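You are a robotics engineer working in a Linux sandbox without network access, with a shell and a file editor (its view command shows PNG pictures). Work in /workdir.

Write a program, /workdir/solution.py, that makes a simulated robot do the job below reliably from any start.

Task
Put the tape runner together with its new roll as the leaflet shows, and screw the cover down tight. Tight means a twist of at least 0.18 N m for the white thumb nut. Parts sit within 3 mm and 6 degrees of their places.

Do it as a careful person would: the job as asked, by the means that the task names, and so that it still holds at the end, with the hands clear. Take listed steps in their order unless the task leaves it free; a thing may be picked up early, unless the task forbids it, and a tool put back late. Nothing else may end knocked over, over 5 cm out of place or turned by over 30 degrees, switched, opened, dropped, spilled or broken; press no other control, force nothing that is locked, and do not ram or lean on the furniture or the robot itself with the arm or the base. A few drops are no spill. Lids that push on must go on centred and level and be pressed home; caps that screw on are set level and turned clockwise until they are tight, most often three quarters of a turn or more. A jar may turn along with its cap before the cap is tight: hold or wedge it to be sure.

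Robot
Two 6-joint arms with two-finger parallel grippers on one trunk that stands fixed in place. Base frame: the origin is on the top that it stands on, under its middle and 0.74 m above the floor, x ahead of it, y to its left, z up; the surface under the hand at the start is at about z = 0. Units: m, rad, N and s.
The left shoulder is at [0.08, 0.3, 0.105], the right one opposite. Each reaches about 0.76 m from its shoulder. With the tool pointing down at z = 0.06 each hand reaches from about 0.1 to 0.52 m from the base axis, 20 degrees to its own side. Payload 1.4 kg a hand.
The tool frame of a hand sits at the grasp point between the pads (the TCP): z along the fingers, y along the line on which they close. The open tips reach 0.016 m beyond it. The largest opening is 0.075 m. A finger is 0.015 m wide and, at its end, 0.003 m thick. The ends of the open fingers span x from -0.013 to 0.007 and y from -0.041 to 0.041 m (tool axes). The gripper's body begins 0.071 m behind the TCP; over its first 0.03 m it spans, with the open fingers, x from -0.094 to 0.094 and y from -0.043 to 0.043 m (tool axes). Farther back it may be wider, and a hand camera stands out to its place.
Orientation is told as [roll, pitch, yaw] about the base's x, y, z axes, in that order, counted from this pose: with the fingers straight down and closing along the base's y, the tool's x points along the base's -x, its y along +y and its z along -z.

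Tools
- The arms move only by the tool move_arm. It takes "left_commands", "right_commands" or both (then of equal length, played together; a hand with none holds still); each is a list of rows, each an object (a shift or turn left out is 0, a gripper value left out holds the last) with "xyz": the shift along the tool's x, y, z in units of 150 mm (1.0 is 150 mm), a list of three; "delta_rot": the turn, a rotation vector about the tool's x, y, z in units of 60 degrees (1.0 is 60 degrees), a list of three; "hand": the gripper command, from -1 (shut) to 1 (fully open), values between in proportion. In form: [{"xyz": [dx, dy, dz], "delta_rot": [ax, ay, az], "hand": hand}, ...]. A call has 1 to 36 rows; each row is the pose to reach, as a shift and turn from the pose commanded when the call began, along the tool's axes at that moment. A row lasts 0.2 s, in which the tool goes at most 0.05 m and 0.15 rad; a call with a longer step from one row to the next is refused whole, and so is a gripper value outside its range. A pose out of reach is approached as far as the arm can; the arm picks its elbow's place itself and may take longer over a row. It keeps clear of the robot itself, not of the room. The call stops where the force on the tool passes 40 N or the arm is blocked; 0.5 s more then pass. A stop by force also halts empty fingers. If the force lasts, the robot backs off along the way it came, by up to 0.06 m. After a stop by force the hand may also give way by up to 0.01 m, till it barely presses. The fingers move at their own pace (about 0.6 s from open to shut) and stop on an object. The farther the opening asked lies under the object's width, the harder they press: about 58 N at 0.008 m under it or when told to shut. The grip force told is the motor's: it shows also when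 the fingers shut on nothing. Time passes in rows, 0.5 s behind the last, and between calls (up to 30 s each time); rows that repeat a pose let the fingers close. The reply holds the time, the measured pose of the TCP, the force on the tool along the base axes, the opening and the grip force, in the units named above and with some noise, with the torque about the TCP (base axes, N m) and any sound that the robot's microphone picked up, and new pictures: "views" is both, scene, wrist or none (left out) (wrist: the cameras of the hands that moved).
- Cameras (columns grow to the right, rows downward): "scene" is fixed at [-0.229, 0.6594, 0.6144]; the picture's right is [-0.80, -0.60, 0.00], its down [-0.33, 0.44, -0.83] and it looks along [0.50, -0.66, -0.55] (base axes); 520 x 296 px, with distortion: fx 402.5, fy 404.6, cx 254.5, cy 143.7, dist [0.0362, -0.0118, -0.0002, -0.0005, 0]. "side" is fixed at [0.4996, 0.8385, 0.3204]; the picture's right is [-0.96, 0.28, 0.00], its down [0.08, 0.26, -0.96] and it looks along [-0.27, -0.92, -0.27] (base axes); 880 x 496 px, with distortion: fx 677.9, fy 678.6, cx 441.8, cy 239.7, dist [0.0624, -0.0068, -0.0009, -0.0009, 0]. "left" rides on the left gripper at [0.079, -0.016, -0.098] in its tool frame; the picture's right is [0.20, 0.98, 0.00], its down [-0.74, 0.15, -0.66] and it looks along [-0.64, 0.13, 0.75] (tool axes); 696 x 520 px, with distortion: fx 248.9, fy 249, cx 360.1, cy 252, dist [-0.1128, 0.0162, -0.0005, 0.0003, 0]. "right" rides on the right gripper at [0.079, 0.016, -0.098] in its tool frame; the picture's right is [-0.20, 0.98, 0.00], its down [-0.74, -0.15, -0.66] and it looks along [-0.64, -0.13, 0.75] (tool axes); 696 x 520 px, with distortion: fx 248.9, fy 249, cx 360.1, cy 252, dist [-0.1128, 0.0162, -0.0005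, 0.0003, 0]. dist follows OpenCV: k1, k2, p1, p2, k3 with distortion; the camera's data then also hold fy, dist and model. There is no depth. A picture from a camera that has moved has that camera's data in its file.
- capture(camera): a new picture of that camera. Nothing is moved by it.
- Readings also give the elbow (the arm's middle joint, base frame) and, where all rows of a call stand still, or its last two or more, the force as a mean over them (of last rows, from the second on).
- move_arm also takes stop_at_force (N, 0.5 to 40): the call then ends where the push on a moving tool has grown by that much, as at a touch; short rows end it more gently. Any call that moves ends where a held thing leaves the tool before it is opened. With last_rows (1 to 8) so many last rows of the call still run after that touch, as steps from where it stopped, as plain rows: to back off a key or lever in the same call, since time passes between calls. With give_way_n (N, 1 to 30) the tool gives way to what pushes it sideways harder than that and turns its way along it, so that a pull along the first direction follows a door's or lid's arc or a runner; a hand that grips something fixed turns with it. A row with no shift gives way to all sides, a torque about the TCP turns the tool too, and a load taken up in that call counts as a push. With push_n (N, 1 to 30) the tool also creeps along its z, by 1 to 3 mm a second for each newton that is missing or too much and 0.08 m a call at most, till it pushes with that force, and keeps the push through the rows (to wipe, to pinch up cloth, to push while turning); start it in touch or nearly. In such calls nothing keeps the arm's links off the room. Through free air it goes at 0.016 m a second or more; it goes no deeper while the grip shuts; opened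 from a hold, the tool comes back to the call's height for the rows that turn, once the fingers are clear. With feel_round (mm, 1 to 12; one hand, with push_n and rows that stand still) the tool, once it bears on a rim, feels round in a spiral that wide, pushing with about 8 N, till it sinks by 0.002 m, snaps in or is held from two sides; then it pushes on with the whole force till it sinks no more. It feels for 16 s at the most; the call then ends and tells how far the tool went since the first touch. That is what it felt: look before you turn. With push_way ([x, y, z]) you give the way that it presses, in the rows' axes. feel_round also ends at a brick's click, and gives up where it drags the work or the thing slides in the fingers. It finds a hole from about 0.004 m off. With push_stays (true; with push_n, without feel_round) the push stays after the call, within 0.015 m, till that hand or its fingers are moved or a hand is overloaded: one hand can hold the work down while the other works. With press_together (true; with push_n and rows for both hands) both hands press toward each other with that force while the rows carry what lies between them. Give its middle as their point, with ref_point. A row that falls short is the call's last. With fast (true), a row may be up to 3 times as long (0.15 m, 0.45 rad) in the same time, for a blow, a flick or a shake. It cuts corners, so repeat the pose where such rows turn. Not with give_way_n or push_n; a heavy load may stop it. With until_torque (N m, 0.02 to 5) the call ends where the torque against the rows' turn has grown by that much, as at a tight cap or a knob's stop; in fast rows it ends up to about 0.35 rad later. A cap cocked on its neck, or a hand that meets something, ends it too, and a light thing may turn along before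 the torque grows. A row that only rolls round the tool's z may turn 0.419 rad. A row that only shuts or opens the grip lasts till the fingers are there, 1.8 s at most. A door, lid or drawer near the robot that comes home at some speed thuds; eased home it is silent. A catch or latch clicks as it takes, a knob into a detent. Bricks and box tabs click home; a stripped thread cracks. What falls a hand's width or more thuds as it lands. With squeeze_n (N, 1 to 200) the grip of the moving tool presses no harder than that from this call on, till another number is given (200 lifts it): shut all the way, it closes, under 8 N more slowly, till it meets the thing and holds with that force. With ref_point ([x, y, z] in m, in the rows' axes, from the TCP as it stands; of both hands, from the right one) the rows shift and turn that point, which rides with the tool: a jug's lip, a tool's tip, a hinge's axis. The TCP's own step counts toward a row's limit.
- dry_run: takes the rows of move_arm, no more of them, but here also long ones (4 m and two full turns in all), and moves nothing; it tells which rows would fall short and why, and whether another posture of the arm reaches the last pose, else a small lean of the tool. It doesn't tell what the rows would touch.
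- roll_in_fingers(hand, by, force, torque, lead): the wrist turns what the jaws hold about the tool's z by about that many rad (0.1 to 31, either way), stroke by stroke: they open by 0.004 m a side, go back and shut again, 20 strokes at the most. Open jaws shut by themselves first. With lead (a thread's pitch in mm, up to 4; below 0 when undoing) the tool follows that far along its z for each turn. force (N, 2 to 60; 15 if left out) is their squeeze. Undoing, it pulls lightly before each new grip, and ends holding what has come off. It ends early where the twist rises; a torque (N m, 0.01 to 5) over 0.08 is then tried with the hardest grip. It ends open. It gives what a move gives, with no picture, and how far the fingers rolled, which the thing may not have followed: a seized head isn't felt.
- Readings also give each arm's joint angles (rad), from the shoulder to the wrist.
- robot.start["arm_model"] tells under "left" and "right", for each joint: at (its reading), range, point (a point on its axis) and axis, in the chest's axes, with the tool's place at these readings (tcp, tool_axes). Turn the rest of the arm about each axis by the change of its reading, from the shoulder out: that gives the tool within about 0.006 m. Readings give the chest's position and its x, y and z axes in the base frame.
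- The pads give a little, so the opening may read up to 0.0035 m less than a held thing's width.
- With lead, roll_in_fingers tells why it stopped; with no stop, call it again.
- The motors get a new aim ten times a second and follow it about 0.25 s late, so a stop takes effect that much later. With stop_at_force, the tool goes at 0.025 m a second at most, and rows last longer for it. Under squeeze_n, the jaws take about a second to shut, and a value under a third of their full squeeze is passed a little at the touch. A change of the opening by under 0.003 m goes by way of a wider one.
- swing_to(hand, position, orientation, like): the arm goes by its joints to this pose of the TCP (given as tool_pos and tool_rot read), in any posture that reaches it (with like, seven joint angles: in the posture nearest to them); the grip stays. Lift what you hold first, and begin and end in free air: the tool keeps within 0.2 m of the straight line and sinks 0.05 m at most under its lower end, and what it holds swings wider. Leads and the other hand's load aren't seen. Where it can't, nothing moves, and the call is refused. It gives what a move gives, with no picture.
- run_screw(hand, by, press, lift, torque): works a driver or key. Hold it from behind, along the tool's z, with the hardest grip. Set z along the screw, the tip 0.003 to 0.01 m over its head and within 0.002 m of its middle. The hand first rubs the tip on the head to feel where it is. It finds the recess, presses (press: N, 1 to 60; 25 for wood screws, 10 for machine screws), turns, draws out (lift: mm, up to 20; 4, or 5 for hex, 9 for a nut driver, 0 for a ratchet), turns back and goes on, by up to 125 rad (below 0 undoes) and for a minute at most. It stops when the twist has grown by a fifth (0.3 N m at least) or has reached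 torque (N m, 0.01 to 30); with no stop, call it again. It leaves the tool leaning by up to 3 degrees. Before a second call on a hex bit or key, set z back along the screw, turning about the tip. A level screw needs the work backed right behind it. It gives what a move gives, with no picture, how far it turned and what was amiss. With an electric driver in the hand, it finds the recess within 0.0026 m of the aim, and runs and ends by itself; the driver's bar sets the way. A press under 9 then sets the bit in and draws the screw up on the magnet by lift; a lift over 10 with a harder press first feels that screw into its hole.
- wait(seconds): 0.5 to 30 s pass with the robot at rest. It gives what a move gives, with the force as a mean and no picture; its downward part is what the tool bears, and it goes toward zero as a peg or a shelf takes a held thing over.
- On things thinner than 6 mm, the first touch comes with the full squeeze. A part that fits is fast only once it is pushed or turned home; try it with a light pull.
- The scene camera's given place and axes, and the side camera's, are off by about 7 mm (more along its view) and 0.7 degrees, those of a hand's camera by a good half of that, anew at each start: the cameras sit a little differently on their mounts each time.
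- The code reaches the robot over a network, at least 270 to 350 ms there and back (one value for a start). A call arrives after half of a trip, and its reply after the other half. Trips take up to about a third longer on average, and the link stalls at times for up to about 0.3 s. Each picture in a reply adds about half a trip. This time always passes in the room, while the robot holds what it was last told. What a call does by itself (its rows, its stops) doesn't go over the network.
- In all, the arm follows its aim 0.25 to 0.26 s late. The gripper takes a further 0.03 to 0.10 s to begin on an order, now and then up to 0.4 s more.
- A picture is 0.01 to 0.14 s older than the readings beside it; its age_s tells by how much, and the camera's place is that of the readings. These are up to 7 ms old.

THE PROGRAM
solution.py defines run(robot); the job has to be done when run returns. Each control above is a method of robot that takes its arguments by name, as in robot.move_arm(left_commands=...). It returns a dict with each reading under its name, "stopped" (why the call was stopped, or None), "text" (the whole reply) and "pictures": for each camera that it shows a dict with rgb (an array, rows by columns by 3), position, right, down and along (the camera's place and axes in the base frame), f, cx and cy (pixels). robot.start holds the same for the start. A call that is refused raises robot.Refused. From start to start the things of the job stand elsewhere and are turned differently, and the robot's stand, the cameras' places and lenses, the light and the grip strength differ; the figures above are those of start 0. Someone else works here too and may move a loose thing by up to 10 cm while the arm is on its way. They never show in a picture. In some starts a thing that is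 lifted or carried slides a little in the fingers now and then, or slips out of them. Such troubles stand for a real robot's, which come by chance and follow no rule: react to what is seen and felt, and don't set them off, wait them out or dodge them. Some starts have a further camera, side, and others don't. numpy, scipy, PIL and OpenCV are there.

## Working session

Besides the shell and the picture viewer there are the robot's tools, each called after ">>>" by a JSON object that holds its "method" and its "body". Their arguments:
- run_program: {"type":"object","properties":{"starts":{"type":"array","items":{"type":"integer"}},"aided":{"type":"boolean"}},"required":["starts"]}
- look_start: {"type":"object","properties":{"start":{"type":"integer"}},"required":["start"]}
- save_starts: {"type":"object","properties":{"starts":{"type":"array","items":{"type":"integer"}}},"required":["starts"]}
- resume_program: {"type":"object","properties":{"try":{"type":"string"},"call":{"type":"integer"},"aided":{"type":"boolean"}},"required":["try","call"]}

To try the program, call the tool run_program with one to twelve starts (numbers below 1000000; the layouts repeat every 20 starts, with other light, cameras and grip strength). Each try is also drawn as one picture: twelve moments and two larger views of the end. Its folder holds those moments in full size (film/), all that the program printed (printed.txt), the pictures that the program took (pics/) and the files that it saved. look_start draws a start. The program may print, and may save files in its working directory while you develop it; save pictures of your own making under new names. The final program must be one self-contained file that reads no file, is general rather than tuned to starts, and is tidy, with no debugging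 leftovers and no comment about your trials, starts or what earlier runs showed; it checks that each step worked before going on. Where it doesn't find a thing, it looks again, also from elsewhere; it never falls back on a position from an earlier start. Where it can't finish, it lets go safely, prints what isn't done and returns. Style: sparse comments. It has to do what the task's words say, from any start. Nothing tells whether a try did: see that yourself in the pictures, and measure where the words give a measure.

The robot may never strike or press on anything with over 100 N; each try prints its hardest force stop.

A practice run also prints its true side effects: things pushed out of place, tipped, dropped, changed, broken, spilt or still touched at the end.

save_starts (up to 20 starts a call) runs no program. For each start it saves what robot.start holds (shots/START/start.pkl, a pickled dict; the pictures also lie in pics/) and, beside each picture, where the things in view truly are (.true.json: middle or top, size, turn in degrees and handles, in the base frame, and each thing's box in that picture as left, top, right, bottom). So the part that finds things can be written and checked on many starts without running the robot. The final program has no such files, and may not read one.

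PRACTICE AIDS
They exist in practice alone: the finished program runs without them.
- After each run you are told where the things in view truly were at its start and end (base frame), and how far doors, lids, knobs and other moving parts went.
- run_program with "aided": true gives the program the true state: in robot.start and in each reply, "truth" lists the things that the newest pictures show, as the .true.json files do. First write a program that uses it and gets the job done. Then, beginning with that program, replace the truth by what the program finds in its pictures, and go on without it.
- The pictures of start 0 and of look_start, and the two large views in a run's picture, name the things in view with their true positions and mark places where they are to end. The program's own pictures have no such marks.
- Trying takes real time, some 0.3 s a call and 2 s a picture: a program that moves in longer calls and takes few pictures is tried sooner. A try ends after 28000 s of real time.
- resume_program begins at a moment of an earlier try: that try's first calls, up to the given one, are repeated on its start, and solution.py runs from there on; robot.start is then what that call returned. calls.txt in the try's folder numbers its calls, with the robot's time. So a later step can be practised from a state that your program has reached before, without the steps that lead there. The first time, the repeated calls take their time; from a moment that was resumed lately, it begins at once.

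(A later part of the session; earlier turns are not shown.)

```bash
cd /workdir && cat src/g_plan.py
```

```text
# ---------------------------------------------------------------- planning

HOVER, MARGIN = 0.04, 1.8 * MM


class Obstacles:
    def __init__(self, solids):
        self.solids = [solid for _, solid in solids]
        self.backs = [inv(T) for T, _ in solids]
        corners = [apply(T, solid.corners) for T, solid in solids]
        self.low = np.array([c.min(0) for c in corners]) - 0.025
        self.high = np.array([c.max(0) for c in corners]) + 0.025

    def gap(self, X):
        """The least distance of points from the table and the solids, up to 25 mm."""
        gap = min(X[:, 2].min(), 0.025)
        for i in np.flatnonzero(((self.low < X.max(0)) & (self.high > X.min(0))).all(1)):
            near = X[X[:, 2] < self.high[i, 2]]
            near = near[((near > self.low[i]) & (near < self.high[i])).all(1)]
            if len(near):
                gap = min(gap, self.solids[i].depth(apply(self.backs[i], near)).min())
        return gap


def grasp(shape, yaw, pitch, back=0.0, grip=0):
    """The tool's pose in a thing's frame. From below, it takes the thing by its foot."""
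    point = shape.grips[grip] if abs(pitch) < 130 * DEG else apply(shape.flip, shape.grips[grip])
    return frame(tool_axes(yaw, pitch), point) @ shift(*-PINCH) @ shift(z=-back)


def spun(T, yaw, about):
    return shift(*about) @ frame(rot(UP * yaw)) @ shift(*-about) @ T


def lifted(T, height):
    return shift(z=height) @ T


def slant(G):
    """The angle between a grasp and the held thing's axis."""
    return np.arccos(np.clip(-G[2, 2], -1, 1))


def gape(shape):
    return min(shape.width + 0.016, OPEN)


class Planner(Scene):
    def __init__(self, robot):
        super().__init__(robot)
        self.reserved, self.margin = [], MARGIN

    def obstacles(self, hand, *ignored, others=True):
        solids = self.fixtures() + self.board.solids()
        for thing in self.things:
            if thing.known and thing not in ignored and thing is not hand.load and not thing.rides(hand):
                solids += thing.solids()
        for other in self.hands:
            if others and other is not hand:
                solids += other.solids() + [(other.pose, CAMERA)]
        return Obstacles(solids)

    def cloud(self, hand, opening=None):
        cloud = hand_cloud(max(hand.opening, opening or 0))
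        return np.vstack([cloud, apply(hand.load.local, hand.load.shape.cloud)]) if hand.load else cloud

    def crossings(self, hand, up, over):
        """Ways from one raised pose to another: direct, drawn in toward the shoulder, or clear of the trunk."""
        direct = hand.arc(up, over)
        yield direct
        for pull, T in product((0.05, 0.1), (direct[len(direct) // 2], over, up)):
            for way in (unit((hand.arm.waist - T[:3, 3]) * [1, 1, 0]), np.array([1, 0, 0])):
                via = shift(*way * pull) @ T
                if hand.reaches(via):
                    yield hand.arc(up, via) + hand.arc(via, over)

    def route(self, hand, goal, opening=None):
        """Up, across and down, as low as is clear."""
        obstacles, cloud = self.obstacles(hand), self.cloud(hand, opening)
        start, best = hand.pose, (1.5 * MM, None)
        for height in np.arange(min(start[2, 3], goal[2, 3]), 0.22, 0.008):
            up, over = hand.raised(start, height), hand.raised(goal, height)
            if up is None or over is None:
                break
            ends = min(obstacles.gap(apply(T, cloud)) for T in (up, over))
            for across in self.crossings(hand, up, over) if ends > best[0] + MM / 2 else []:
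                if min(hand.headroom(hand.joints(T)[0]) for T in across) < -3 * MM:
                    continue
                checked = [T for a, b in zip([up] + across, across) for T in straight(a, b, 0.015)]
                gap = min([ends] + [obstacles.gap(apply(T, cloud)) for T in checked])
                if gap > best[0] + MM / 2:
                    rise = [] if up is start else straight(start, up, 0.015) + [up]
                    sink = [] if over is goal else [over] + straight(over, goal)
                    best = gap, rise + across + sink
                if gap > min(0.013, ends - MM) or height < 0.1:
                    break
            if best[0] > 0.013:
                break
        return best[1]

    def strain(self, hand, *poses):
        """How awkward it is for a hand to work at these poses. Plans keep a margin for the grasp to come."""
        worst, margin = 0.0, 0 if hand.load else self.margin / MARGIN
        for T in poses:
            q, slack = hand.joints(T)
            room = slack > 0.04 + 0.04 * margin and hand.headroom(q)
            if room <= 4 * MM * margin:
                return np.inf
            worst = max(worst, 0.06 / slack + 0.1 * q[5] ** 2 + 0.5 * np.cos(q[4]) ** 2 + np.exp(-room / 0.012))
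        balked = sum(np.exp(-(min(distance(T, end) for T in poses) / 0.025) ** 2) for end in hand.balked)
        dazzled = 1 - hand.lens.gain
        return worst + 4 * balked + 3 * dazzled

    def access(self, hand, obstacles, cloud, T, rise):
        """The cost of bringing the fingers to T and of rising from there."""
        cost = self.strain(hand, T, lifted(T, rise), T @ shift(z=-HOVER))
        for pose in (T, T @ shift(z=-0.015), T @ shift(z=-0.03)):
            if cost < np.inf:
                gap = obstacles.gap(apply(pose, cloud))
                cost += np.inf if gap < (-0.5 * MM if hand.load else self.margin) else 0.5 * MM / max(gap, 0.3 * MM)
        return cost

    def pitches(self, thing):
        """The leans of the tool against a thing's axis that are worth a try, in degrees."""
        if tilt(thing.pose) < 12 * DEG:
            return (0, -8, -16, -24, -32, 8, 16, 24, 32)
        pitches = np.array([56, 44, 32, 20, 10, 0, -8, -16, -24, -32, -42, -52, -62, -70, -90, -103, -109, -116])
        return pitches + np.sign(pitches) * max(tilt(thing.pose) / DEG - 90, 0)

    def pickups(self, hand, thing):
        """Ways to take hold of a thing, as (cost, grasp), one for each that is held alike."""
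        shape, T = thing.shape, thing.pose
        obstacles, cloud = self.obstacles(hand, thing, others=False), hand_cloud(gape(shape))
        own = Obstacles([(lifted(pose, 1), solid) for pose, solid in thing.solids()])
        yaws = np.arange(24) * 15 * DEG
        if thing is self.cover:
            yaws = yaws[::12]
        elif shape.round:
            yaws = yaws + heading(T[2, :2])
        # What lies close beside something is approached off centre.
        asides, found = np.array((0, 4.5, -4.5, 8, -8) if tilt(T) > 60 * DEG else (0,)) * MM, {}
        for grip, pitch in product(range(len(shape.grips)), self.pitches(thing)):
            for k, yaw in enumerate(yaws):
                for back in (0, 2 * MM, 4 * MM):
                    G = grasp(shape, yaw, pitch * DEG, back, grip)
                    if abs((T @ G)[2, 1]) > 0.4 or self.strain(hand, T @ G) == np.inf:
                        break
                    for aside in asides:
                        cost = self.access(hand, obstacles, cloud, T @ G @ shift(y=aside), 0.025)
                        if cost < np.inf:
                            break
                    if (cost < np.inf and own.gap(apply(lifted(T @ G, 1), cloud)) > self.margin
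                            and obstacles.gap(apply(T @ G @ shift(0, aside, -HOVER), cloud)) > 3 * MM):
                        cost += abs(pitch) / 30 + (back + abs(aside)) / (5 * MM) + abs((T @ G)[2, 1]) + 2 * np.sqrt(grip)
                        key = (pitch, back) if shape.round else (pitch, k, grip)
                        found[key] = min(found.get(key, (np.inf,)), (cost, G @ shift(y=aside)), key=first)
                        if not shape.round:
                            break
        return sorted(found.values(), key=first)

    def placing(self, hand, thing, G, targets, rise, bound=np.inf):
        """The best (cost, pose) to which a thing so held can be brought.

        The targets are (cost, function from the grasp to a pose or None), cheapest first.
        """
        obstacles = self.obstacles(hand, thing, others=False)
        cloud, best = hand_cloud(min(thing.shape.width + 0.01, OPEN)), (bound, None)
        for extra, target in targets:
            aim = target(G) if extra < best[0] else None
            if aim is None:
                continue
            spins = range(24 if thing.shape.round and tilt(aim) < 70 * DEG else 1)
            poses = [spun(aim, k * 15 * DEG, apply(aim, thing.shape.middle)) for k in spins]
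            for least, T in sorted(((self.strain(hand, T @ G, lifted(T @ G, rise)), T) for T in poses), key=first):
                if extra + least >= best[0]:
                    break
                best = min(best, (extra + self.access(hand, obstacles, cloud, T @ G, rise), T), key=first)
        return best

    def transfer(self, thing, targets, rise):
        """The best (cost, hand, grasp, pose) to bring a thing to one of the targets."""
        best = (np.inf, None, None, None)
        for hand in self.hands:
            way = 2 * min(norm(hand.pose[:3, 3] - thing.middle), 0.2)
            for cost, G in self.pickups(hand, thing):
                more, T = self.placing(hand, thing, G, targets, rise, best[0] - cost - way)
                if T is not None:
                    best = (cost + way + more, hand, G, T)
        return best

    def loose(self, but=None):
        return [thing for thing in self.things if thing.known and thing.parent is None and thing is not but]

    def spacing(self, thing, T, others):
        """How far a thing at T would be from each of the others, seen from above."""
        outline = cv2.convexHull(apply(T, thing.shape.corners)[:, :2].astype(np.float32))
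        return [-max(cv2.pointPolygonTest(outline, point, True) for point in points) for points in others]

    def outline(self, thing, T):
        """Points round a thing at T, and one in its middle, seen from above."""
        hull = cv2.convexHull(apply(T, thing.shape.corners)[:, :2].astype(np.float32))[:, 0]
        points = np.vstack([np.linspace(a, b, int(norm(b - a) / 0.015) + 1, False)
                            for a, b in zip(hull, np.roll(hull, -1, 0))])
        return np.vstack([points[::1 + len(points) // 30], points.mean(0)]).tolist()

    def laid(self, thing, R, place):
        """The pose of a thing turned by R whose middle is over that place, or None on an edge."""
        T = frame(R, np.r_[place, 0] - R @ thing.shape.middle)
        corners = apply(T, thing.shape.corners)
        over, local = self.overhang(corners), apply(inv(self.board.pose), corners)
        if local[:, 0].max() > 0.12 or over.min() < 0.015 and over.max() > -0.008:
            return None
        return lifted(T, BOARD * (over.max() < 0) - corners[:, 2].min())

    def reach(self, points):
        return cdist(np.reshape(points, (-1, 3))[:, :2], [hand.arm.waist[:2] for hand in self.hands])

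    def siting(self, T):
        """How ill the case would lie for the work on it."""
        pins = apply(T, np.array(list(PINS.values())) * MM)
        reach = self.reach(pins)
        if self.overhang(pins).max() > -0.012 or self.overhang(pins[0]) > -0.025 or tilt(T) > 1.5 * DEG:
            return np.inf
        return (4 * ramp(reach[0].min(), 0.37, 0.45) + 2 * ramp(reach.max(0), 0.42, 0.54).sum()
                + 4 * ramp(pins[:, 0].min(), 0.22, 0.14))

    def sites(self):
        """Places for the case, as (cost, pose, things in the way), the best first."""
        others, found = self.loose(self.case), []
        outlines = [self.outline(thing, thing.pose) for thing in others]
        for yaw, x, y in product(np.arange(18) * 20 * DEG, np.arange(0.22, 0.4, 0.015), np.arange(-0.12, 0.15, 0.02)):
            T = self.laid(self.case, rot(UP * yaw), (x, y))
            if T is not None and self.siting(T) < 1.2:
                gaps = np.array(self.spacing(self.case, T, outlines))
                cost = self.siting(T) + 0.4 * (1 - T[:3, 0] @ self.cover.pose[:3, 0])
                cost += np.where(gaps < 0.012, 4, np.exp(-gaps / 0.025)).sum()
                found.append((cost, T, [thing for thing, gap in zip(others, gaps) if gap < 0.012]))
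        return sorted(found, key=first)

    def stood(self, thing, place, G):
        """The pose in which to let go of a round thing so that it ends up standing."""
        pitch = np.arctan2(G[2, 0], -G[2, 2])
        lean = np.clip(pitch, -36 * DEG, 24 * DEG) - pitch
        return self.laid(thing, rot(G[:3, 1] * lean), place) if abs(lean) < thing.shape.steady else None

    def sided(self, thing, place, yaw, G):
        """The pose in which to let go of an overturned thing so that it lies on its side, pointing along yaw."""
        pitch, side = np.arctan2(G[2, 0], -G[2, 2]), thing.shape.side
        lean = np.clip(pitch - np.sign(pitch) * side, -40 * DEG, 40 * DEG) - pitch
        if abs(pitch) < 40 * DEG or abs(lean) > side + 15 * DEG:
            return None
        R = rot(G[:3, 1] * lean)
        return self.laid(thing, rot(UP * (yaw - heading(R[:, 2]))) @ R, place)

    def spots(self, thing, ways=()):
        """Targets at which to put a thing down clear of the others, handy for these (hand, grasp) if any are."""
        turns = [(0, np.eye(3))]
        if not thing.shape.round:
            turns = [(0.4 * (1 - np.cos(a)), rot(UP * (heading(self.case.pose[:, 0]) + a)))
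                     for a in np.arange(12) * 30 * DEG]
        outlines, places = [self.outline(other, other.pose) for other in self.loose(thing)] + self.reserved, []
        for (cost, R), x, y in product(turns, np.arange(0.16, 0.46, 0.025), np.arange(-0.3, 0.45, 0.025)):
            T, reach = self.laid(thing, R, (x, y)), self.reach((x, y, 0))
            gaps = np.array(self.spacing(thing, T, outlines) if T is not None else [0])
            if (gaps > 0.018).all():
                cost += 2 * np.exp(-gaps / 0.03).sum() + 2 * ramp(reach.min(), 0.36, 0.46)
                cost += 2 * ramp(reach.min(), 0.26, 0.16) + ramp(x, 0.22, 0.14) + norm(thing.middle[:2] - (x, y))
                cost += sum(2 * np.exp(-(norm(old - (x, y)) / 0.04) ** 2) for old in thing.laid_at)
                places.append((cost, T, (x, y)))
        handy = [p for p in places if any(self.strain(hand, p[1] @ G, lifted(p[1] @ G, HOVER)) < 2 for hand, G in ways)]
        places = sorted(handy or places, key=first)
        if not thing.shape.round:
            return [(cost, lambda G, T=T: T) for cost, T, _ in places]
        places = places[:6] + places[6::max(2, len(places) // 16)]
        targets = [(cost, partial(self.stood, thing, place)) for cost, _, place in places]
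        # What lies on its side can be stood up only when it lies across an arm's reach.
        for (cost, _, place), turn in product(places, (-90 * DEG, 90 * DEG)):
            waist = self.hands[self.reach((*place, 0)).argmin()].arm.waist
            targets.append((cost + 6, partial(self.sided, thing, place, heading(place - waist[:2]) + turn)))
        return sorted(targets, key=first)

    def share(self, hand, thing, T):
        """How much of a thing's outline a hand at T would see."""
        return self.tracer(hand, hand.lens, thing, T)(inv(T @ hand.mount) @ thing.pose)[1]

    def viewpoint(self, thing, tried):
        """The best (hand, pose, line of sight) from which a free hand sees a thing."""
        point, options = thing.middle, []
        for hand in self.hands:
            radial = heading(point - hand.arm.waist)
            for turn, pitch, farther, ahead, aside in product(
                    (0, 35, -35, 70, -70, 105, -105), (0, -15, -30, -45), (0, 0.04, 0.09),
                    (0.25, 0.45), (0, 0.6, -0.6)) if not hand.load else ():
                R = tool_axes(radial + turn * DEG, pitch * DEG)
                way = R @ unit([-ahead, aside, 1])
                T = frame(R, point - (0.125 + thing.shape.radius + farther) * way - R @ hand.mount[:3, 3])
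                cost = np.arccos(-way[2]) / 0.5 + farther / 0.06 + abs(aside) / 2
                cost += 2 * norm(T[:3, 3] - hand.pose[:3, 3])
                cost += sum(3 * np.exp(-(norm(way - old) / 0.35) ** 2) for old in tried)
                options.append((cost, hand, T, way))
        obstacles = {hand: self.obstacles(hand, others=False) for hand in self.hands}
        best = (np.inf, None, None, None)
        for cost, hand, T, way in sorted(options, key=first):
            if cost < best[0]:
                cost += self.strain(hand, T)
            if cost < best[0] and obstacles[hand].gap(apply(T, self.cloud(hand))) > 0.014:
                best = min(best, (cost + 6 * (1 - self.share(hand, thing, T)), hand, T, way), key=first)
        return best[1:]
```

```bash
cd /workdir && cat src/h_skills.py src/e_hand.py
```

```text
# ---------------------------------------------------------------- handling

# Poses to look round from: x, y, yaw, pitch. The first two are clear of shelves and walls wherever the board is.
LOOKOUTS = [(0.29, 0.1, -45, -5), (0.2, 0.25, -25, 0), (0.25, 0.42, 25, -5), (0.36, 0.12, -30, -15),
            (0.38, 0.27, 0, -5)]


class Handler(Planner):
    surveys = 0

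    def other(self, hand):
        return self.hands[hand is self.hands[0]]

    def move(self, hand, poses, opening=None, **options):
        if self.shifted:
            raise Setback(f"the {self.shifted.name} is no longer where it was")
        if not hand.follow(poses, opening, **options):
            raise Setback(f"the {hand.side} hand was stopped: {hand.stopped}")
        if hand.load and hand.opening < hand.load.shape.width - 4.5 * MM:
            raise Setback(f"the {hand.load.name} has slipped out")

    def glide(self, hand, goal, step=0.012, **options):
        self.move(hand, straight(hand.pose, goal, step), **options)

    def drive(self, hand, goal, opening=None):
        if opening and opening < hand.opening - 0.01:
            hand.grip(opening)
        way = self.route(hand, goal, opening) if hand.joints(goal)[1] > 0 else None
        if way is None:
            hand.balked.append(goal)
            raise Setback(f"no clear way for the {hand.side} hand")
        self.move(hand, way, opening)

    def park(self, hand):
        if distance(hand.pose, hand.lookout(*PARK)) > 0.02:
            self.drive(hand, hand.lookout(*PARK))

    def travel(self, hand, goal, opening=None):
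        self.park(self.other(hand))
        self.drive(hand, goal, opening)

    def survey(self):
        """Finds the board and the things, from high enough to touch nothing."""
        shots = []
        for hand in self.hands:
            for pose in LOOKOUTS[:1 + self.surveys] + [PARK]:
                self.move(hand, hand.arc(hand.pose, hand.lookout(*pose)), rest=2)
                shots.append((hand, hand.reply, self.picture(hand)))
            shots.insert(-1, (hand, self.robot.start, hand.lens))
        self.surveys = 1
        if not self.find_board(shots):
            raise Setback("the board is not to be found")
        for hand, reply, view in shots:
            hand.read(reply)
            self.study(hand, view, seek=True)

    def search(self, thing):
        """Looks all over the table, and then closely at what was most like the thing."""
        thing.known, thing.fallen, thing.glimpses = False, True, []
        for place, hand in product(LOOKOUTS[::-1], self.hands):
            if not thing.known and not hand.load and hand.reaches(hand.lookout(*place)):
                self.travel(hand, hand.lookout(*place), OPEN)
                self.study(hand, self.picture(hand), seek=True)
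        visited = []
        for _, T in sorted(thing.glimpses, key=first, reverse=True):
            if not thing.known and len(visited) < 3 and all(norm(T[:3, 3] - old) > 0.05 for old in visited):
                visited.append(T[:3, 3])
                thing.local = shift(*T[:2, 3], BOARD / 2)
                self.inspect(thing)

    def examine(self, hand, thing):
        """Looks at a loose thing closely, with an open mind on how it leans."""
        view = self.picture(hand)
        seen = thing in self.study(hand, view, [thing])
        if seen and thing.shape.round and (thing.fallen or not thing.resting and not self.on_case(thing)):
            self.detect(hand, view, thing, [shift(*thing.middle - thing.shape.middle)], thorough=True)
        thing.stale = not seen
        return seen

    def inspect(self, thing):
        """Looks from a few sides at where a thing was last, unless it is known well."""
        tried = []
        while thing.local[:3, 3].any() and len(tried) < 3 and (thing.stale or not thing.known):
            hand, pose, way = self.viewpoint(thing, tried)
            if hand is None:
                break
            tried.append(way)
            self.travel(hand, pose)
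            self.examine(hand, thing)

    def locate(self, thing):
        """Makes sure of where a thing is, looking all over the table if it has gone."""
        self.inspect(thing)
        if thing.stale or not thing.known:
            self.search(thing)
            if not thing.known:
                raise Setback(f"the {thing.name} is not to be found")
            self.inspect(thing)
            thing.stale = False

    def plan(self, thing, targets, rise):
        """The best transfer, taking either end of a lying tube for its foot."""
        best = self.transfer(thing, targets(), rise)
        if thing.shape.reversible and tilt(thing.pose) > 60 * DEG:
            thing.flip()
            other = self.transfer(thing, targets(), rise)
            if other[0] < best[0]:
                return other
            thing.flip()
        return best

    def take(self, thing, targets, rise=0.02):
        """Picks up a thing so that it can go to one of the targets. Returns whether there was a way."""
        for _ in range(4):
            self.locate(thing)
            _, hand, G, _ = self.plan(thing, targets, rise)
            if hand is None:
                return False
            expected = thing.pose @ G
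            self.travel(hand, expected @ shift(z=-HOVER), gape(thing.shape))
            if self.examine(hand, thing) and distance(expected, thing.pose @ G) < 8 * MM:
                self.pick(hand, thing, G)
                return True
        raise Setback(f"the {thing.name} is not where it seemed")

    def pick(self, hand, thing, G):
        for back in (0.018, 0):
            self.glide(hand, thing.pose @ G @ shift(z=-back))
            expected = thing.pose @ G
            # In the hand's shadow a thing may show badly; then the grip will tell.
            thing.stale = not self.look(hand, thing)
            if not thing.known or distance(expected, thing.pose @ G) > 6 * MM:
                raise Setback(f"the {thing.name} is not between the fingers")
        if not hand.settle(thing.pose @ G, 1.2 * MM, 2) or distance(hand.pose, thing.pose @ G) > 5 * MM:
            raise Setback(f"the {hand.side} hand does not get to the {thing.name}")
        hand.grip(0)
        if abs(hand.opening - thing.shape.width + 1.5 * MM) > 3 * MM:
            hand.grip(gape(thing.shape))
            thing.stale = True
            raise Setback(f"the {thing.name} is not gripped squarely")
        self.hold(hand, thing)

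    def hold(self, hand, thing):
        """Takes in that the pads have centred and squared what they hold."""
        thing.attach(hand)
        hand.load, thing.fallen = thing, False
        thing.loosen(doubt([0.6 * MM, 3 * MM, 0.4 * MM], [0.06, 0.015, 0.06], shift(*-PINCH) @ thing.local))
        across, grip = thing.local[1, :3], min(thing.shape.grips, key=lambda point: norm(apply(thing.local, point)))
        axes = np.eye(3)[::2] if thing is self.cover else [UP]
        J = np.array([np.r_[across, cross(grip, across)]] + [np.r_[0, 0, 0, cross(a, across)] for a in axes])
        error = -np.r_[apply(thing.local, grip)[1], np.dot(axes, across)]
        self.filter.assume(J @ self.filter.select(thing.slots), error, np.r_[0.25 * MM, [0.01] * len(axes)])

    def holding(self, hand, T):
        """The hand's pose at which its load is at T."""
        return T @ inv(hand.load.local)

    def release(self, hand, covariance):
        thing, hand.load = hand.load, None
        thing.attach(None)
        thing.loosen(covariance)
        thing.stale = True
        hand.grip(min(thing.shape.width + 0.01, OPEN))

    def withdraw(self, hand):
        for length in np.array([1, 0.75, 0.5, 0.25]) * HOVER:
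            if hand.reaches(hand.pose @ shift(z=-length)):
                return self.glide(hand, hand.pose @ shift(z=-length))

    def put_down(self, hand, targets):
        """Puts what a hand holds at one of the targets. Returns whether there was a way."""
        thing = hand.load
        _, T = self.placing(hand, thing, inv(thing.local), targets, 0.02)
        if T is None:
            return False
        self.travel(hand, self.holding(hand, lifted(T, 0.012)))
        self.look(hand, thing)
        self.glide(hand, self.holding(hand, lifted(T, -MM)), 0.004, rest=2)
        self.release(hand, doubt(2 * MM, 0.04))
        thing.laid_at.append(thing.middle[:2])
        thing.fallen = tilt(T) > 20 * DEG
        if thing.shape.round and 3 * DEG < tilt(T) < 70 * DEG:
            floor = BOARD * (self.overhang(thing.middle) < 0)
            thing.put(None, shift(*thing.middle[:2], floor), spread(3 * MM, 0.05))
        self.withdraw(hand)
        self.examine(hand, thing)
        return True

    def let_go(self, hand):
        """Lowers what a hand holds until it touches, and opens."""
        height = apply(hand.load.pose, hand.load.shape.corners)[:, 2].min()
        hand.slide(lifted(hand.pose, -height), 0.004, stop_at_force=8)
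        self.release(hand, doubt(0.01, 0.1))
        self.withdraw(hand)

    def recover(self, hand):
        """Takes stock of a hand's grip after a setback and lifts it out of harm's way."""
        thing = hand.load
        if hand.stopped and "left the tool" not in hand.stopped:
            hand.back_off()
        if thing:
            hand.grip(0)
        if thing and hand.opening < thing.shape.width - 4.5 * MM:
            print(f"The {thing.name} has slipped out.")
            self.release(hand, doubt(0.01, 0.1))
            thing.put(None, lifted(thing.pose, BOARD - thing.pose[2, 3]), spread(0.01, 0.1))
            thing.known, thing.fallen = False, True
        for height in (0.1, 0.085, 0.07):
            up = hand.raised(hand.pose, height)
            if up is not None:
                return hand.slide(up, 0.008)


# ---------------------------------------------------------------- hands

OPEN = 0.075
PARK = (0.22, 0.325, 10, 0)
PINCH = np.array([-2.5, 0, 10]) * MM
# What the camera sees of each finger's outline: x, distance from the pad's plane, z.
FINGER_LINES = {
    -1: [(-39.9, 24.88, -61.65), (5.21, 25.22, -61.45), (5.18, 25.27, -53.65), (5.27, 7.65, -11.59),
         (4.95, 2.8, 16.67), (4.66, 0.01, 15.88), (-10.7, -0.29, 9.73)],
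    1: [(-52.1, 2.17, -35.91), (-7.44, -0.23, 14.35), (4.24, 0.31, 16.52), (5.41, 2.64, 15.98),
        (5.69, 7.24, -11.54), (5.13, 23.24, -48.34), (3.74, 24.77, -65.98)]}
FINGER = [Solid(np.vstack([box((-7.5,), (0, 2.8), (14.5,)), box((5,), (0, 2.8), (16.5,)),
                           box((-30, 5.5), (0, 7.6), (-11.5,))])),
          Solid(np.vstack([box((-30, 5.5), (0, 7.6), (-11.5,)), box((-65, 6), (0, 26), (-50, -64))]))]
FINGER_CLOUD = np.vstack([FINGER[0].surface(3), FINGER[1].surface(8)])
BODY = [Solid(box((-97, 14), (-47, 47), (-60, -112))), Solid(prism(ring(38, (-43, 0), 12), -112, -260))]
CAMERA = Solid(box((58, 100), (-40, 40), (-76, -118)))
BODY_CLOUD = np.vstack([solid.surface(18) for solid in BODY + [CAMERA]])
# The wall shelves, the walls and the layer of things on the table, as boxes in the board's frame.
ROOM = np.array([[(0.092, 0.338, 0.32), (1, 1, 1)], [(0.092, -1, 0.32), (1, -0.338, 1)],
                 [(-1, -1, 0), (1, -0.635, 1)], [(0.33, -1, 0), (1, 1, 1)], [(-1, -1, -1), (1, 1, 0.048)]])
# The gripper as balls (x, y, z, radius) and the arm's foot as a box, as the robot keeps them apart.
BALLS = np.array([(88, 19, -146, 27), (78, 22, -100, 16), (-43, 0, -140, 35), (-43, 0, -55, 47)] + [
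    (x, side * y, z, radius) for side in (-1, 1)
    for x, y, z, radius in ((-3, 34, -66, 23), (0, 28, -36, 19), (4, 22, 1, 14))]) * MM
FOOT = np.array([11, 81, 58]) * MM
PLAY = np.array([0.18, 0.1, 0.1, 0.15, 0.2, 0.2]) * DEG


class Setback(Exception):
    """A step went wrong in a way that calls for a new look and a new plan."""


def jaw_command(opening):
    return float(np.clip(2 * opening / OPEN - 1, -1, 1))


def hand_cloud(opening):
    finger = FINGER_CLOUD + [0, opening / 2, 0]
    return np.vstack([finger, finger * [1, -1, 1], BODY_CLOUD])


def straight(start, end, step=0.012):
    move = untwist(inv(start) @ end)
    count = int(max(norm(move[:3]) / step, norm(move[3:]) / 0.1)) + 1
    return [start @ twist(move * (i + 1) / count) for i in range(count)]


class Hand:
    """An arm with its gripper. Its pose is the true one, as far as the filter knows it."""

    def __init__(self, robot, side, board):
        self.robot, self.side, self.board, self.filter = robot, side, board, board.filter
        self.mirror = 1 if side == "left" else -1
        start = robot.start
        chest = frame(orthogonal(start["chest axes"]), start["chest position"])
        self.arm = Kinematics(start["arm_model"][side], chest)
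        self.offsets, self.play, self.base = np.zeros(6), np.zeros(6), np.eye(4)
        self.filter.enrol(self, np.r_[np.full(6, 1.7 * DEG), PLAY, spread(6 * MM, 0.3 * DEG)])
        self.q, self.load, self.lens = self.arm.home, None, View(start["pictures"][side])
        self.read(start)
        self.mount = self.calibrate(self.lens)
        self.aim, self.trail, self.balked = self.reading, [self.pose], []
        self.parked = self.balls(self.joints(self.lookout(*PARK))[0])

    def read(self, reply):
        self.reply = reply
        self.stopped = reply.get("stopped") or "out of reach" * ("hand out of reach" in reply.get("text", ""))
        self.opening = reply[self.side + "_grip_width"]
        self.force, self.torque = (np.array(reply[self.side + key]) for key in ("_wrist_force", "_torque"))
        R = Rotation.from_euler("xyz", reply[self.side + "_tool_rot"]).as_matrix() @ TOOL_DOWN
        self.reading = frame(R, reply[self.side + "_tool_pos"])
        q = self.arm.inverse(self.reading)[0]
        travel, self.q = np.abs(q - self.q), q
        self.filter.covariance[self.slots[:6], self.slots[:6]] += travel * (0.1 * DEG) ** 2
        self.shake(np.exp(-(travel / 0.007) ** 2))

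    def shake(self, kept):
        """The joints' play keeps only this share of what it was."""
        slots = self.slots[6:12]
        self.filter.rewrite(slots, kept[:, None] * self.filter.select(slots), PLAY * np.sqrt(1 - kept ** 2))
        self.play = self.play * kept
        self.nudge(np.zeros(18))

    def nudge(self, step):
        self.offsets, self.play = self.offsets + step[:6], self.play + step[6:12]
        self.base = self.base @ twist(step[12:])
        self.reached, self.rates, _ = self.arm.forward(self.q + self.offsets + self.play)
        self.pose = self.base @ self.reached

    def jacobian(self):
        return np.hstack([self.rates, self.rates, carry(self.reached)]) @ self.filter.select(self.slots)

    def joints(self, T):
        """The readings at which the tool would be at T, and how far they are from a limit."""
        q, slack = self.arm.inverse(inv(self.base) @ T)
        q = q - self.offsets - self.play
        return q, min(slack, (q - self.arm.low).min(), (self.arm.high - q).min())

    def balls(self, q):
        """The arm as balls: 10 from the shoulder to the elbow, 7 on to the wrist, then the gripper."""
        T, _, places = self.arm.forward(q)
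        X = np.vstack([np.linspace(places[1], places[2], 10), np.linspace(places[2], places[3], 7)[1:],
                       places[4], apply(T, BALLS[:, :3] * [1, -self.mirror, 1])])
        return X, np.r_[np.full(10, 0.039), np.full(7, 0.045), BALLS[:, 3]]

    def leeway(self, q):
        """How far the forearm is from the shelves, the walls and the table's things."""
        X = apply(inv(self.board.pose) @ self.base, self.balls(q + self.offsets)[0][10:17])
        return outside(X[:, None], ROOM[:, 0], ROOM[:, 1]).min() - 0.045

    def headroom(self, q):
        """How far the arm is from the room, from itself and from the parked other arm."""
        X, radii = self.balls(q)
        own = cdist(X[17:], X[:8]) - radii[17:, None] - radii[:8]
        foot = outside(X[17:] - self.arm.waist * [1, 1, 0], -FOOT, FOOT) - radii[17:] - 0.02
        other = cdist(X, self.parked[0] * [1, -1, 1]) - radii[:, None] - self.parked[1] - 0.03
        return min(self.leeway(q), own.min(), foot.min(), other.min())

    def lookout(self, x, y, yaw, pitch):
        return frame(tool_axes(yaw * DEG * self.mirror, pitch * DEG), (x, y * self.mirror, 0.14))

    def reaches(self, T):
        q, slack = self.joints(T)
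        return slack > 0.035 and self.headroom(q) > 0

    def arc(self, start, end):
        """The way from pose to pose on which all joints turn evenly."""
        begin, last = (self.joints(T)[0] + self.offsets + self.play for T in (start, end))
        way = [self.base @ self.arm.forward(q)[0] for q in np.linspace(begin, last, 9)]
        steps = [untwist(inv(a) @ b) for a, b in zip(way, way[1:])]
        count = int(8 * max(max(norm(s[:3]) / 0.028, norm(s[3:]) / 0.125) for s in steps)) + 1
        return [self.base @ self.arm.forward(q)[0] for q in np.linspace(begin, last, count + 1)[1:]]

    def follow(self, poses, opening=None, rest=1, pressing=False, **options):
        """Moves through the poses, one a row. Returns whether nothing stopped it.

        Unless it is pressing on something, it makes up for part of the joints' sag.
        """
        joints = [self.joints(T)[0] for T in poses]
        if self.board.known and min(map(self.leeway, joints)) < min(self.leeway(self.q), 0) - 8 * MM:
            self.balked.append(poses[-1])
            raise Setback(f"the {self.side} arm would come too near the furniture")
        self.trail, aims = [self.pose] + poses, [self.arm.forward(q)[0] for q in joints]
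        aims += aims[-1:] * rest
        self.aim = self.aim @ twist(0.25 * (not pressing) * untwist(inv(self.aim) @ self.reading))
        while aims:
            part, aims = aims[:36], aims[36:]
            steps = [untwist(inv(self.aim) @ T) for T in part]
            rows = [{"xyz": (s[:3] / 0.15).tolist(), "delta_rot": (s[3:] / (60 * DEG)).tolist()} for s in steps]
            if opening is not None:
                rows[0]["hand"] = jaw_command(opening)
            self.read(self.robot.move_arm(**{self.side + "_commands": rows}, **options))
            self.aim = self.reading if self.stopped else part[-1]
            if self.stopped:
                return False
        return True

    def slide(self, goal, step=0.012, **options):
        return self.follow(straight(self.pose, goal, step), **options)

    def back_off(self):
        """Goes back a little along the way on which it was stopped, and shuns that way's end from now on."""
        self.balked.append(self.trail[-1])
        reached = np.argmin([distance(self.pose, T) for T in self.trail])
        self.slide(self.trail[max(reached - 2, 0)], 0.006)

    def settle(self, goal, within=0.7 * MM, tries=3):
        for _ in range(tries):
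            error = untwist(inv(self.pose) @ goal)
            if norm(error[:3]) < within and norm(error[3:]) < within / 0.07:
                break
            if not self.slide(goal):
                return False
        return True

    def grip(self, opening, **options):
        rows = [{"hand": jaw_command(opening)}] * 2
        self.read(self.robot.move_arm(**{self.side + "_commands": rows}, **options))

    def raised(self, T, height):
        """The pose T brought up to that height, leaning outward where the arm needs it."""
        if T[2, 3] >= height:
            return T
        outward = unit((T[:3, 3] - self.arm.waist) * [1, 1, 0])
        for lean in np.arange(0, 50, 4) * DEG:
            up = frame(rot(cross(outward, UP) * lean) @ T[:3, :3], np.r_[T[:2, 3], height])
            if self.reaches(up):
                return up
        return None

    def solids(self, T=None):
        T, half = self.pose if T is None else T, self.opening / 2
        fingers = [T @ shift(y=half), T @ shift(y=-half) @ np.diag([1.0, -1, 1, 1])]
        return [(F, solid) for F in fingers for solid in FINGER] + [(T, solid) for solid in BODY]

    def calibrate(self, view):
        """Finds where the camera sits on the gripper from the fingers' outlines."""
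        points, tangents = [], []
        for side, line in FINGER_LINES.items():
            line = (np.array(line) * MM + [0, self.opening / 2, 0]) * [1, side * self.mirror, 1]
            for a, b in zip(line, line[1:]):
                share = np.linspace(0, 1, int(norm(b - a) / (2.5 * MM)) + 4)[1:-1, None]
                points.append(a + share * (b - a))
                tangents.append(np.tile(unit(b - a) * self.mirror, (len(share), 1)))
        points, tangents = np.vstack(points), np.vstack(tangents)
        T = inv(view.told) @ self.reading
        fit = Fit(view, T, doubt(4 * MM, 0.005, T),
                  lambda T: ([Trace(view, T, points, tangents, finger_edge)], 1))
        return inv(fit.T)
```

```bash
cd /workdir && cat src/i_job.py src/z_run.py; cat dev/x_edge.py
```

```text
# ---------------------------------------------------------------- the job

# In the leaflet's order: the pin that a part goes on, the height of its seat, and
# the heights of its foot at which it meets something that guides it (mm).
SEATS = {"small wheel": ("drive", 5.2, [26.4]), "large wheel": ("post", 5.2, [48.5]),
         "spool": ("drive", 9.2, [30.2]), "tape roll": ("post", 9.2, [48.5, 30.2]),
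         "guide roller": ("guide", 4.6, [26.4]), "nose roller": ("nose", 4.6, [26.4]),
         "cover": ("post", 5.2, [20.5, 9]), "thumb nut": ("post", 41.4, [48.5])}
THREAD = 5.5 * MM
# The twist to reach beyond that of running down (N m), and the push that keeps the runner from turning along (N).
TIGHT, PUSH = 0.31, 22


class Assembler(Handler):
    def __init__(self, robot):
        super().__init__(robot)
        self.parts = [next(t for t in self.things if t.name == name) for name in SEATS]
        self.fitted, self.fittings, self.misses, self.tight, self.running = 0, 0, 0, False, [0.05]

    @property
    def base(self):
        """What shows of the runner."""
        return self.cover if self.case.parent is self.cover else self.case

    def seat(self, part):
        pin, height, _ = SEATS[part.name]
        return self.case.pose @ shift(*np.array([*PINS[pin][:2], height]) * MM)

    def mouths(self, part):
        """How far over its seat a part meets its guides."""
        return (np.array(SEATS[part.name][2]) - SEATS[part.name][1]) * MM

    def rise(self, part):
        return max(self.mouths(part)[0] + 0.008, 0.033 * (part is self.cover))

    def seating(self, part):
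        return [(0, lambda G: self.seat(part) if slant(G) < 27 * DEG else None)]

    def misfit(self, part):
        """Where a part is, seen from its seat, leaving out the spin of a round one."""
        T = inv(self.seat(part)) @ part.pose
        return frame(between(UP, T[:3, 2]), T[:3, 3]) if part.shape.round else T

    def seated(self, part):
        """A part that was pushed home again and again may seem a little higher; the cover will tell."""
        error, high = untwist(self.misfit(part)), np.clip(1.5 * self.fittings, 2.5, 5.5) * MM
        most = (3.5 * MM, 1.9 * MM, 3 * DEG) if part is self.cover else (2.5 * MM, high, 6 * DEG)
        return norm(error[:2]) < most[0] and -8 * MM < error[2] < most[1] and norm(error[3:]) < most[2]

    def over_seat(self, hand, height, offset=(0, 0)):
        part, seat = hand.load, self.seat(hand.load)
        return self.holding(hand, seat @ shift(*offset, height) @ inv(self.misfit(part)) @ inv(seat) @ part.pose)

    def sight(self, hand, base):
        """Measures a held part against what it goes on, as far as that shows."""
        seen = self.study(hand, self.picture(hand), [hand.load, base])
        for thing in (hand.load, base):
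            if thing and thing not in seen:
                thing.stale = True
                raise Setback(f"the {thing.name} is not in sight")

    def nudge(self, hand, height, offset=(0, 0), step=0.004):
        self.glide(hand, self.over_seat(hand, height, offset), step, rest=2)
        self.sight(hand, None if hand.load is self.cover else self.base)

    def line_up(self, hand, height):
        ends = np.array([PINS["post"], PINS["nose"]]) * MM * [hand.load is self.cover, 0, 0]
        for tries in range(4):
            T = self.misfit(hand.load)
            if (norm((apply(T, ends) - ends)[:, :2], axis=1).max() < (0.8 + 0.15 * tries) * MM
                    and T[2, 3] < height + 4 * MM and tilt(T) < 1.5 * DEG):
                return
            self.nudge(hand, height)

    def thread(self, hand):
        """Lowers a part onto its pin, feeling a little to the sides where it does not go."""
        part = hand.load
        for mouth in self.mouths(part):
            depth = max(mouth - 7 * MM, -MM)
            for offset in [(0, 0), (0, 0), *ring(1.2 * MM, sides=5)[[0, 2, 4, 1, 3]]]:
                self.line_up(hand, mouth + 3 * MM)
                self.nudge(hand, depth, offset, 0.002)
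                if self.misfit(part)[2, 3] < (mouth + max(depth, 0)) / 2:
                    break
                self.nudge(hand, mouth + 4 * MM)
            else:
                raise Setback(f"the {part.name} does not go on")
        self.glide(hand, self.over_seat(hand, -0.5 * MM), 0.002, rest=2)

    def present(self, hand, target):
        """Brings a held part over its seat. The cover stops beside it first, to see the case."""
        part = hand.load
        goal = self.holding(hand, lifted(target, self.rise(part)))
        if part is self.cover:
            asides = filter(hand.reaches, [shift(*offset, 0.018) @ goal for offset in ring(0.075, sides=12)])
            self.travel(hand, max(asides, key=lambda T: self.share(hand, self.case, T), default=goal))
            self.sight(hand, self.case)
            goal = self.over_seat(hand, self.rise(part))
        self.travel(hand, goal)
        self.sight(hand, None if part is self.cover else self.base)
        if norm(self.misfit(part)[:2, 3]) > 0.012:
            raise Setback("the runner has moved")

    def fit_part(self, hand):
        """Puts a held part on. Returns whether there was a way."""
        part = hand.load
        self.locate(self.base)
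        _, target = self.placing(hand, part, inv(part.local), self.seating(part), self.rise(part))
        if target is None:
            return False
        self.present(hand, target)
        self.thread(hand)
        self.fittings += 1
        self.release(hand, doubt([0.7 * MM, 0.7 * MM, 2 * MM], [0.03, 0.03, 0.01]))
        self.withdraw(hand)
        self.study(hand, self.picture(hand), [part, self.base])
        return True

    def clear(self, point, possible, but=None):
        """Picks up the neighbour of a point without which a step is possible, or else the nearest."""
        def rank(thing):
            thing.known = False
            helps = possible()
            thing.known = True
            return not helps, norm(thing.middle - point) - thing.shape.radius

        near = [t for t in self.loose(but) if t is not self.base and norm(t.middle - point) < 0.13 + t.shape.radius]
        for thing in sorted(near, key=rank):
            self.reserved = [self.outline(thing, thing.pose)]
            if self.take(thing, partial(self.spots, thing)):
                return
        self.margin = MARGIN / 4
        raise Setback("there is too little room")

    def free_sites(self):
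        return [(cost, lambda G, T=T: T) for cost, T, blockers in self.sites() if not blockers][:60]

    def take_case(self):
        """Picks up the case to lay it flat and in reach, or first what is in the way of that."""
        for _, site, blockers in self.sites()[:1]:
            self.reserved = [self.outline(self.case, site)]
            if any(self.take(thing, partial(self.spots, thing)) for thing in blockers):
                return
        self.reserved = []
        if not (self.take(self.case, self.free_sites) or self.take(self.case, partial(self.spots, self.case))):
            self.clear(self.case.middle, lambda: self.plan(self.case, self.free_sites, 0.02)[1])

    def ways_on(self, part):
        """The (hand, grasp) by which a part could be put on its seat."""
        ways = [(hand, grasp(part.shape, yaw, pitch * DEG))
                for pitch, yaw, hand in product((0, -16), (0, np.pi)[:2 - part.shape.round], self.hands)]
        return [(hand, G) for hand, G in ways
                if self.placing(hand, part, G, self.seating(part), self.rise(part))[1] is not None]

    def take_part(self, part):
        """Picks up a part for its seat, or to lay it handier, or picks up what is in the way."""
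        if self.take(part, partial(self.seating, part), self.rise(part)):
            return
        ways = self.ways_on(part)
        if not ways:
            self.clear(self.seat(part)[:3, 3], partial(self.ways_on, part), part)
        elif not self.take(part, partial(self.spots, part, ways)):
            self.clear(part.middle, lambda: any(self.pickups(hand, part) for hand in self.hands), part)

    def strokes(self):
        """The hand for the nut, and its grasps along the longest clockwise stroke."""
        best, centre = (0, None, []), shift(*self.nut.pose[:3, 3])
        for pitch, hand in product((0, -8, -16, -24), self.hands):
            obstacles, cloud = self.obstacles(hand, self.nut, others=False), hand_cloud(gape(self.nut.shape))
            radial, run = heading(self.nut.middle - hand.arm.waist), []
            for yaw in radial + np.arange(75, -76, -7.5) * DEG:
                G = grasp(self.nut.shape, yaw, pitch * DEG, 1.5 * MM)
                cost = self.access(hand, obstacles, cloud, centre @ G, -0.012)
                run = run + [(cost, G)] if cost < np.inf else []
                merit = len(run) > 6 and len(run) / (1 - pitch / 8) - np.mean([cost for cost, _ in run])
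                if merit > best[0]:
                    best = merit, hand, [G for _, G in run[:len(run) - (len(run) - 1) % 4]]
        if best[1] is None:
            raise Setback("the thumb nut is out of reach")
        return best[1:]

    def grip_nut(self, hand, G):
        """Takes hold of the nut on its post. Returns the frame about whose z it turns."""
        for _ in range(2):
            if not self.look(hand, self.nut, self.cover) and self.nut.stale:
                raise Setback("the thumb nut is not in sight")
            goal = shift(*self.nut.pose[:3, 3]) @ G
            near = distance(hand.pose, goal) < 5 * MM
            hand.settle(goal, MM, 2)
            if near:
                break
        hand.grip(0)
        if abs(hand.opening - self.nut.shape.width + MM) > 3 * MM:
            self.leave_nut(hand)
            raise Setback("the thumb nut is not gripped squarely")
        return shift(*self.nut.pose[:2, 3], (hand.pose @ inv(G))[2, 3])

    def leave_nut(self, hand, moved=(0, 0)):
        hand.follow([hand.pose], pressing=True)
        hand.grip(gape(self.nut.shape))
        self.cover.local = shift(*moved) @ self.cover.local
        self.cover.loosen(doubt([1.5 * MM, 1.5 * MM, 0], [0, 0, 0.04 + norm(moved) / 0.05]))
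        self.nut.loosen(doubt([0.2 * MM, 0.2 * MM, 0.6 * MM], [0.01, 0.01, 0]))
        self.nut.stale = self.cover.stale = True

    def nut_down(self):
        return self.misfit(self.nut)[2, 3] < 2.2 * MM - THREAD

    def run_nut(self, hand, poses, depth, torque):
        if hand.follow([lifted(T, -depth) for T in poses], pressing=True, until_torque=torque):
            self.running.append(hand.torque[2])

    def snug(self, hand, poses):
        """Bears on the nut and turns it, in small steps once it gets stiff. Returns whether it got tight."""
        depth, free, twists = 8 * MM, hand.force[2], []
        for k, T in enumerate(poses[:1] + poses):
            if not hand.follow([lifted(T, -depth)], rest=3, pressing=True):
                break
            depth = min(depth + np.clip((PUSH - hand.force[2] + free) / 2500, -3 * MM, 4 * MM), 16 * MM)
            twists.append(hand.torque[2] - np.median(self.running))
            twist_now, sliding = np.mean(twists[-2:]), norm((hand.pose - T)[:2, 3]) > 6 * MM
            if k > 2 and twist_now > TIGHT - 0.06 * sliding:
                print(f"The thumb nut takes {twist_now:.2f} N m more than in running down.")
                return True
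            if sliding:
                break
            if k == 3 and twist_now < 0.08:
                self.run_nut(hand, poses[k:], depth, 0.25)
                break
        return False

    def tighten(self):
        """Runs the nut down stroke by stroke until it is tight."""
        self.locate(self.cover)
        hand, grasps = self.strokes()
        self.travel(hand, shift(*self.nut.pose[:3, 3]) @ grasps[0] @ shift(z=-0.02), gape(self.nut.shape))
        for _ in range(11 * 48 // (len(grasps) - 1)):
            axis = self.grip_nut(hand, grasps[0])
            poses, gripped = [axis @ G for G in grasps], hand.pose @ inv(grasps[0])
            if self.nut_down():
                self.tight = self.snug(hand, poses)
            else:
                self.run_nut(hand, poses[:1] + poses, 4 * MM, 0.4)
            done = np.argmin([norm(hand.pose[:3, :3] - G[:3, :3]) for G in grasps])
            moved = (hand.pose @ inv(grasps[done]) - gripped)[:2, 3]
            moved *= ramp(norm(moved), 3 * MM, 6 * MM)
            self.leave_nut(hand, moved)
            if self.tight:
                break
            self.move(hand, [shift(*moved) @ T for T in poses[done::-1]], rest=2)
        self.withdraw(hand)
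        self.look(hand, self.nut, self.cover)
        self.tight &= self.nut_down()
        if not self.tight:
            raise Setback("the thumb nut is not down and tight")

    def unload(self, hand, part):
        """Fits what a hand holds if that is due and can be done, and else puts it down."""
        thing, self.misses = hand.load, self.misses + 1
        if not (thing is part and self.misses < 4 and self.fit_part(hand)
                or thing is self.case and self.put_down(hand, self.free_sites())
                or thing is part and self.put_down(hand, self.spots(part, self.ways_on(part)))
                or self.put_down(hand, self.spots(thing))):
            raise Setback(f"there is no place for the {thing.name}")
        self.misses, self.reserved = 0, []

    def sited(self):
        return self.fitted + self.fittings > 0 or self.case.parent is None and self.siting(self.case.pose) < 2

    def step(self):
        """Does the next thing that the job needs."""
        if not self.board.known:
            return self.survey()
        for thing in self.things:
            if not thing.known and not thing.missed:
                thing.missed = True
                self.locate(thing)
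        part = self.parts[self.fitted] if self.fitted < len(self.parts) else None
        for hand in self.hands:
            if hand.load:
                return self.unload(hand, part if self.sited() else None)
        self.misses = 0
        self.locate(self.base)
        if not self.sited():
            return self.take_case()
        if not part:
            return self.tighten()
        self.locate(part)
        if not self.seated(part):
            return self.take_part(part)
        if part is self.cover:
            self.case.attach(part)
        else:
            part.attach(self.case)
        self.fitted, self.fittings, self.margin = self.fitted + 1, 0, MARGIN

    def attempt(self, action, *arguments):
        """Returns whether an action went without a setback."""
        self.shifted = None
        try:
            action(*arguments)
        except (Setback, self.robot.Refused) as setback:
            print(f"Setback: {setback}.")
            return False
        return True

    def work(self):
        setbacks = 0
        for _ in range(100):
            fitted = self.fitted
            if not self.attempt(self.step):
                setbacks += 1
                for hand in self.hands:
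                    if setbacks > 1:
                        hand.balked.append(hand.pose)
                    self.attempt(self.recover, hand)
            if self.fitted > fitted:
                setbacks = 0
            if self.tight or setbacks > 7:
                return

    def stand_clear(self):
        for hand in self.hands:
            if hand.load:
                self.attempt(self.put_down, hand, self.spots(hand.load))
            if hand.load:
                self.attempt(self.let_go, hand)
            if self.board.known:
                self.attempt(self.park, hand)


def run(robot):
    job = Assembler(robot)
    job.work()
    job.stand_clear()
    if job.tight:
        print("The tape runner is put together and its cover is screwed down tight.")
    else:
        left = [f"fitting the {part.name}" for part in job.parts[job.fitted:]]
        print("Not done:", ", ".join(left + ["tightening the thumb nut"]))


# practice harness: lays a lying roller close along the board's near edge, then lets the program stand it up
def run(robot):
    job=Assembler(robot);job.survey()
    def tighten(s): s.tight=True
    Assembler.tighten=tighten
    for t in job.parts[4:6]:
        if not t.known or t.middle[2]<.014: job.locate(t)
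    lying=[p for p in job.parts[4:6] if tilt(p.pose)>60*DEG]
    if lying:
        t=lying[0];r=t.shape.width/2
        def pose(G,place,turn):
            T=frame(tool_axes(heading(job.board.pose[:,0])+turn,0))@inv(G)
            return shift(*(place-apply(T,t.shape.middle)))@T
        def spot(y,gap): return apply(job.board.pose,np.array([-.145-gap-r,y-job.board.pose[1,3],r]))
        free=lambda y:min(norm(apply(o.pose,o.shape.cloud)[:,:2]-spot(y,0)[:2],axis=1).min() for o in job.loose(t))
        y=max(np.arange(-.2,.21,.02),key=lambda y:min(free(y),.07)-abs(y-t.middle[1])/10)
        targets=[(0,lambda G,turn=turn:pose(G,spot(y,.02),turn) if abs(slant(G)-np.pi/2)<.02 else None) for turn in (np.pi/2,-np.pi/2)]
        if job.take(t,lambda:targets):
            hand=t.parent;G=inv(t.local)
            turn=min((np.pi/2,-np.pi/2),key=lambda a:job.strain(hand,pose(G,spot(y,.02),a)@G))
            job.travel(hand,job.holding(hand,lifted(pose(G,spot(y,.006),turn),.014)));job.look(hand,t)
            G=inv(t.local);goal=job.holding(hand,pose(G,spot(y,.006),turn))
            job.glide(hand,goal,.003,rest=2);hand.settle(goal);job.look(hand,t)
            hand.load=None;t.attach(None);t.loosen(doubt(2*MM,.04));t.stale=t.fallen=True
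            hand.grip(t.shape.width+.002);job.withdraw(hand);job.examine(hand,t)
            print(f'STAGED {t.name} gap {(job.overhang(t.middle)-r)*1000:.1f} mm, axis {t.pose[:3,2]}')
            for _ in range(6):
                loaded=[h for h in job.hands if h.load]
                if not loaded and tilt(t.pose)<10*DEG and t.known: break
                if not (job.attempt(job.unload,loaded[0],t if 0 else None) if loaded else job.attempt(job.take_part,t)):
                    for h in job.hands: job.attempt(job.recover,h)
            print(f'RESULT tilt {tilt(t.pose)/DEG:.0f} at {(t.middle*1000).round()}')
        else: print('NOT STAGED')
    else: job.work()
    job.stand_clear()
```

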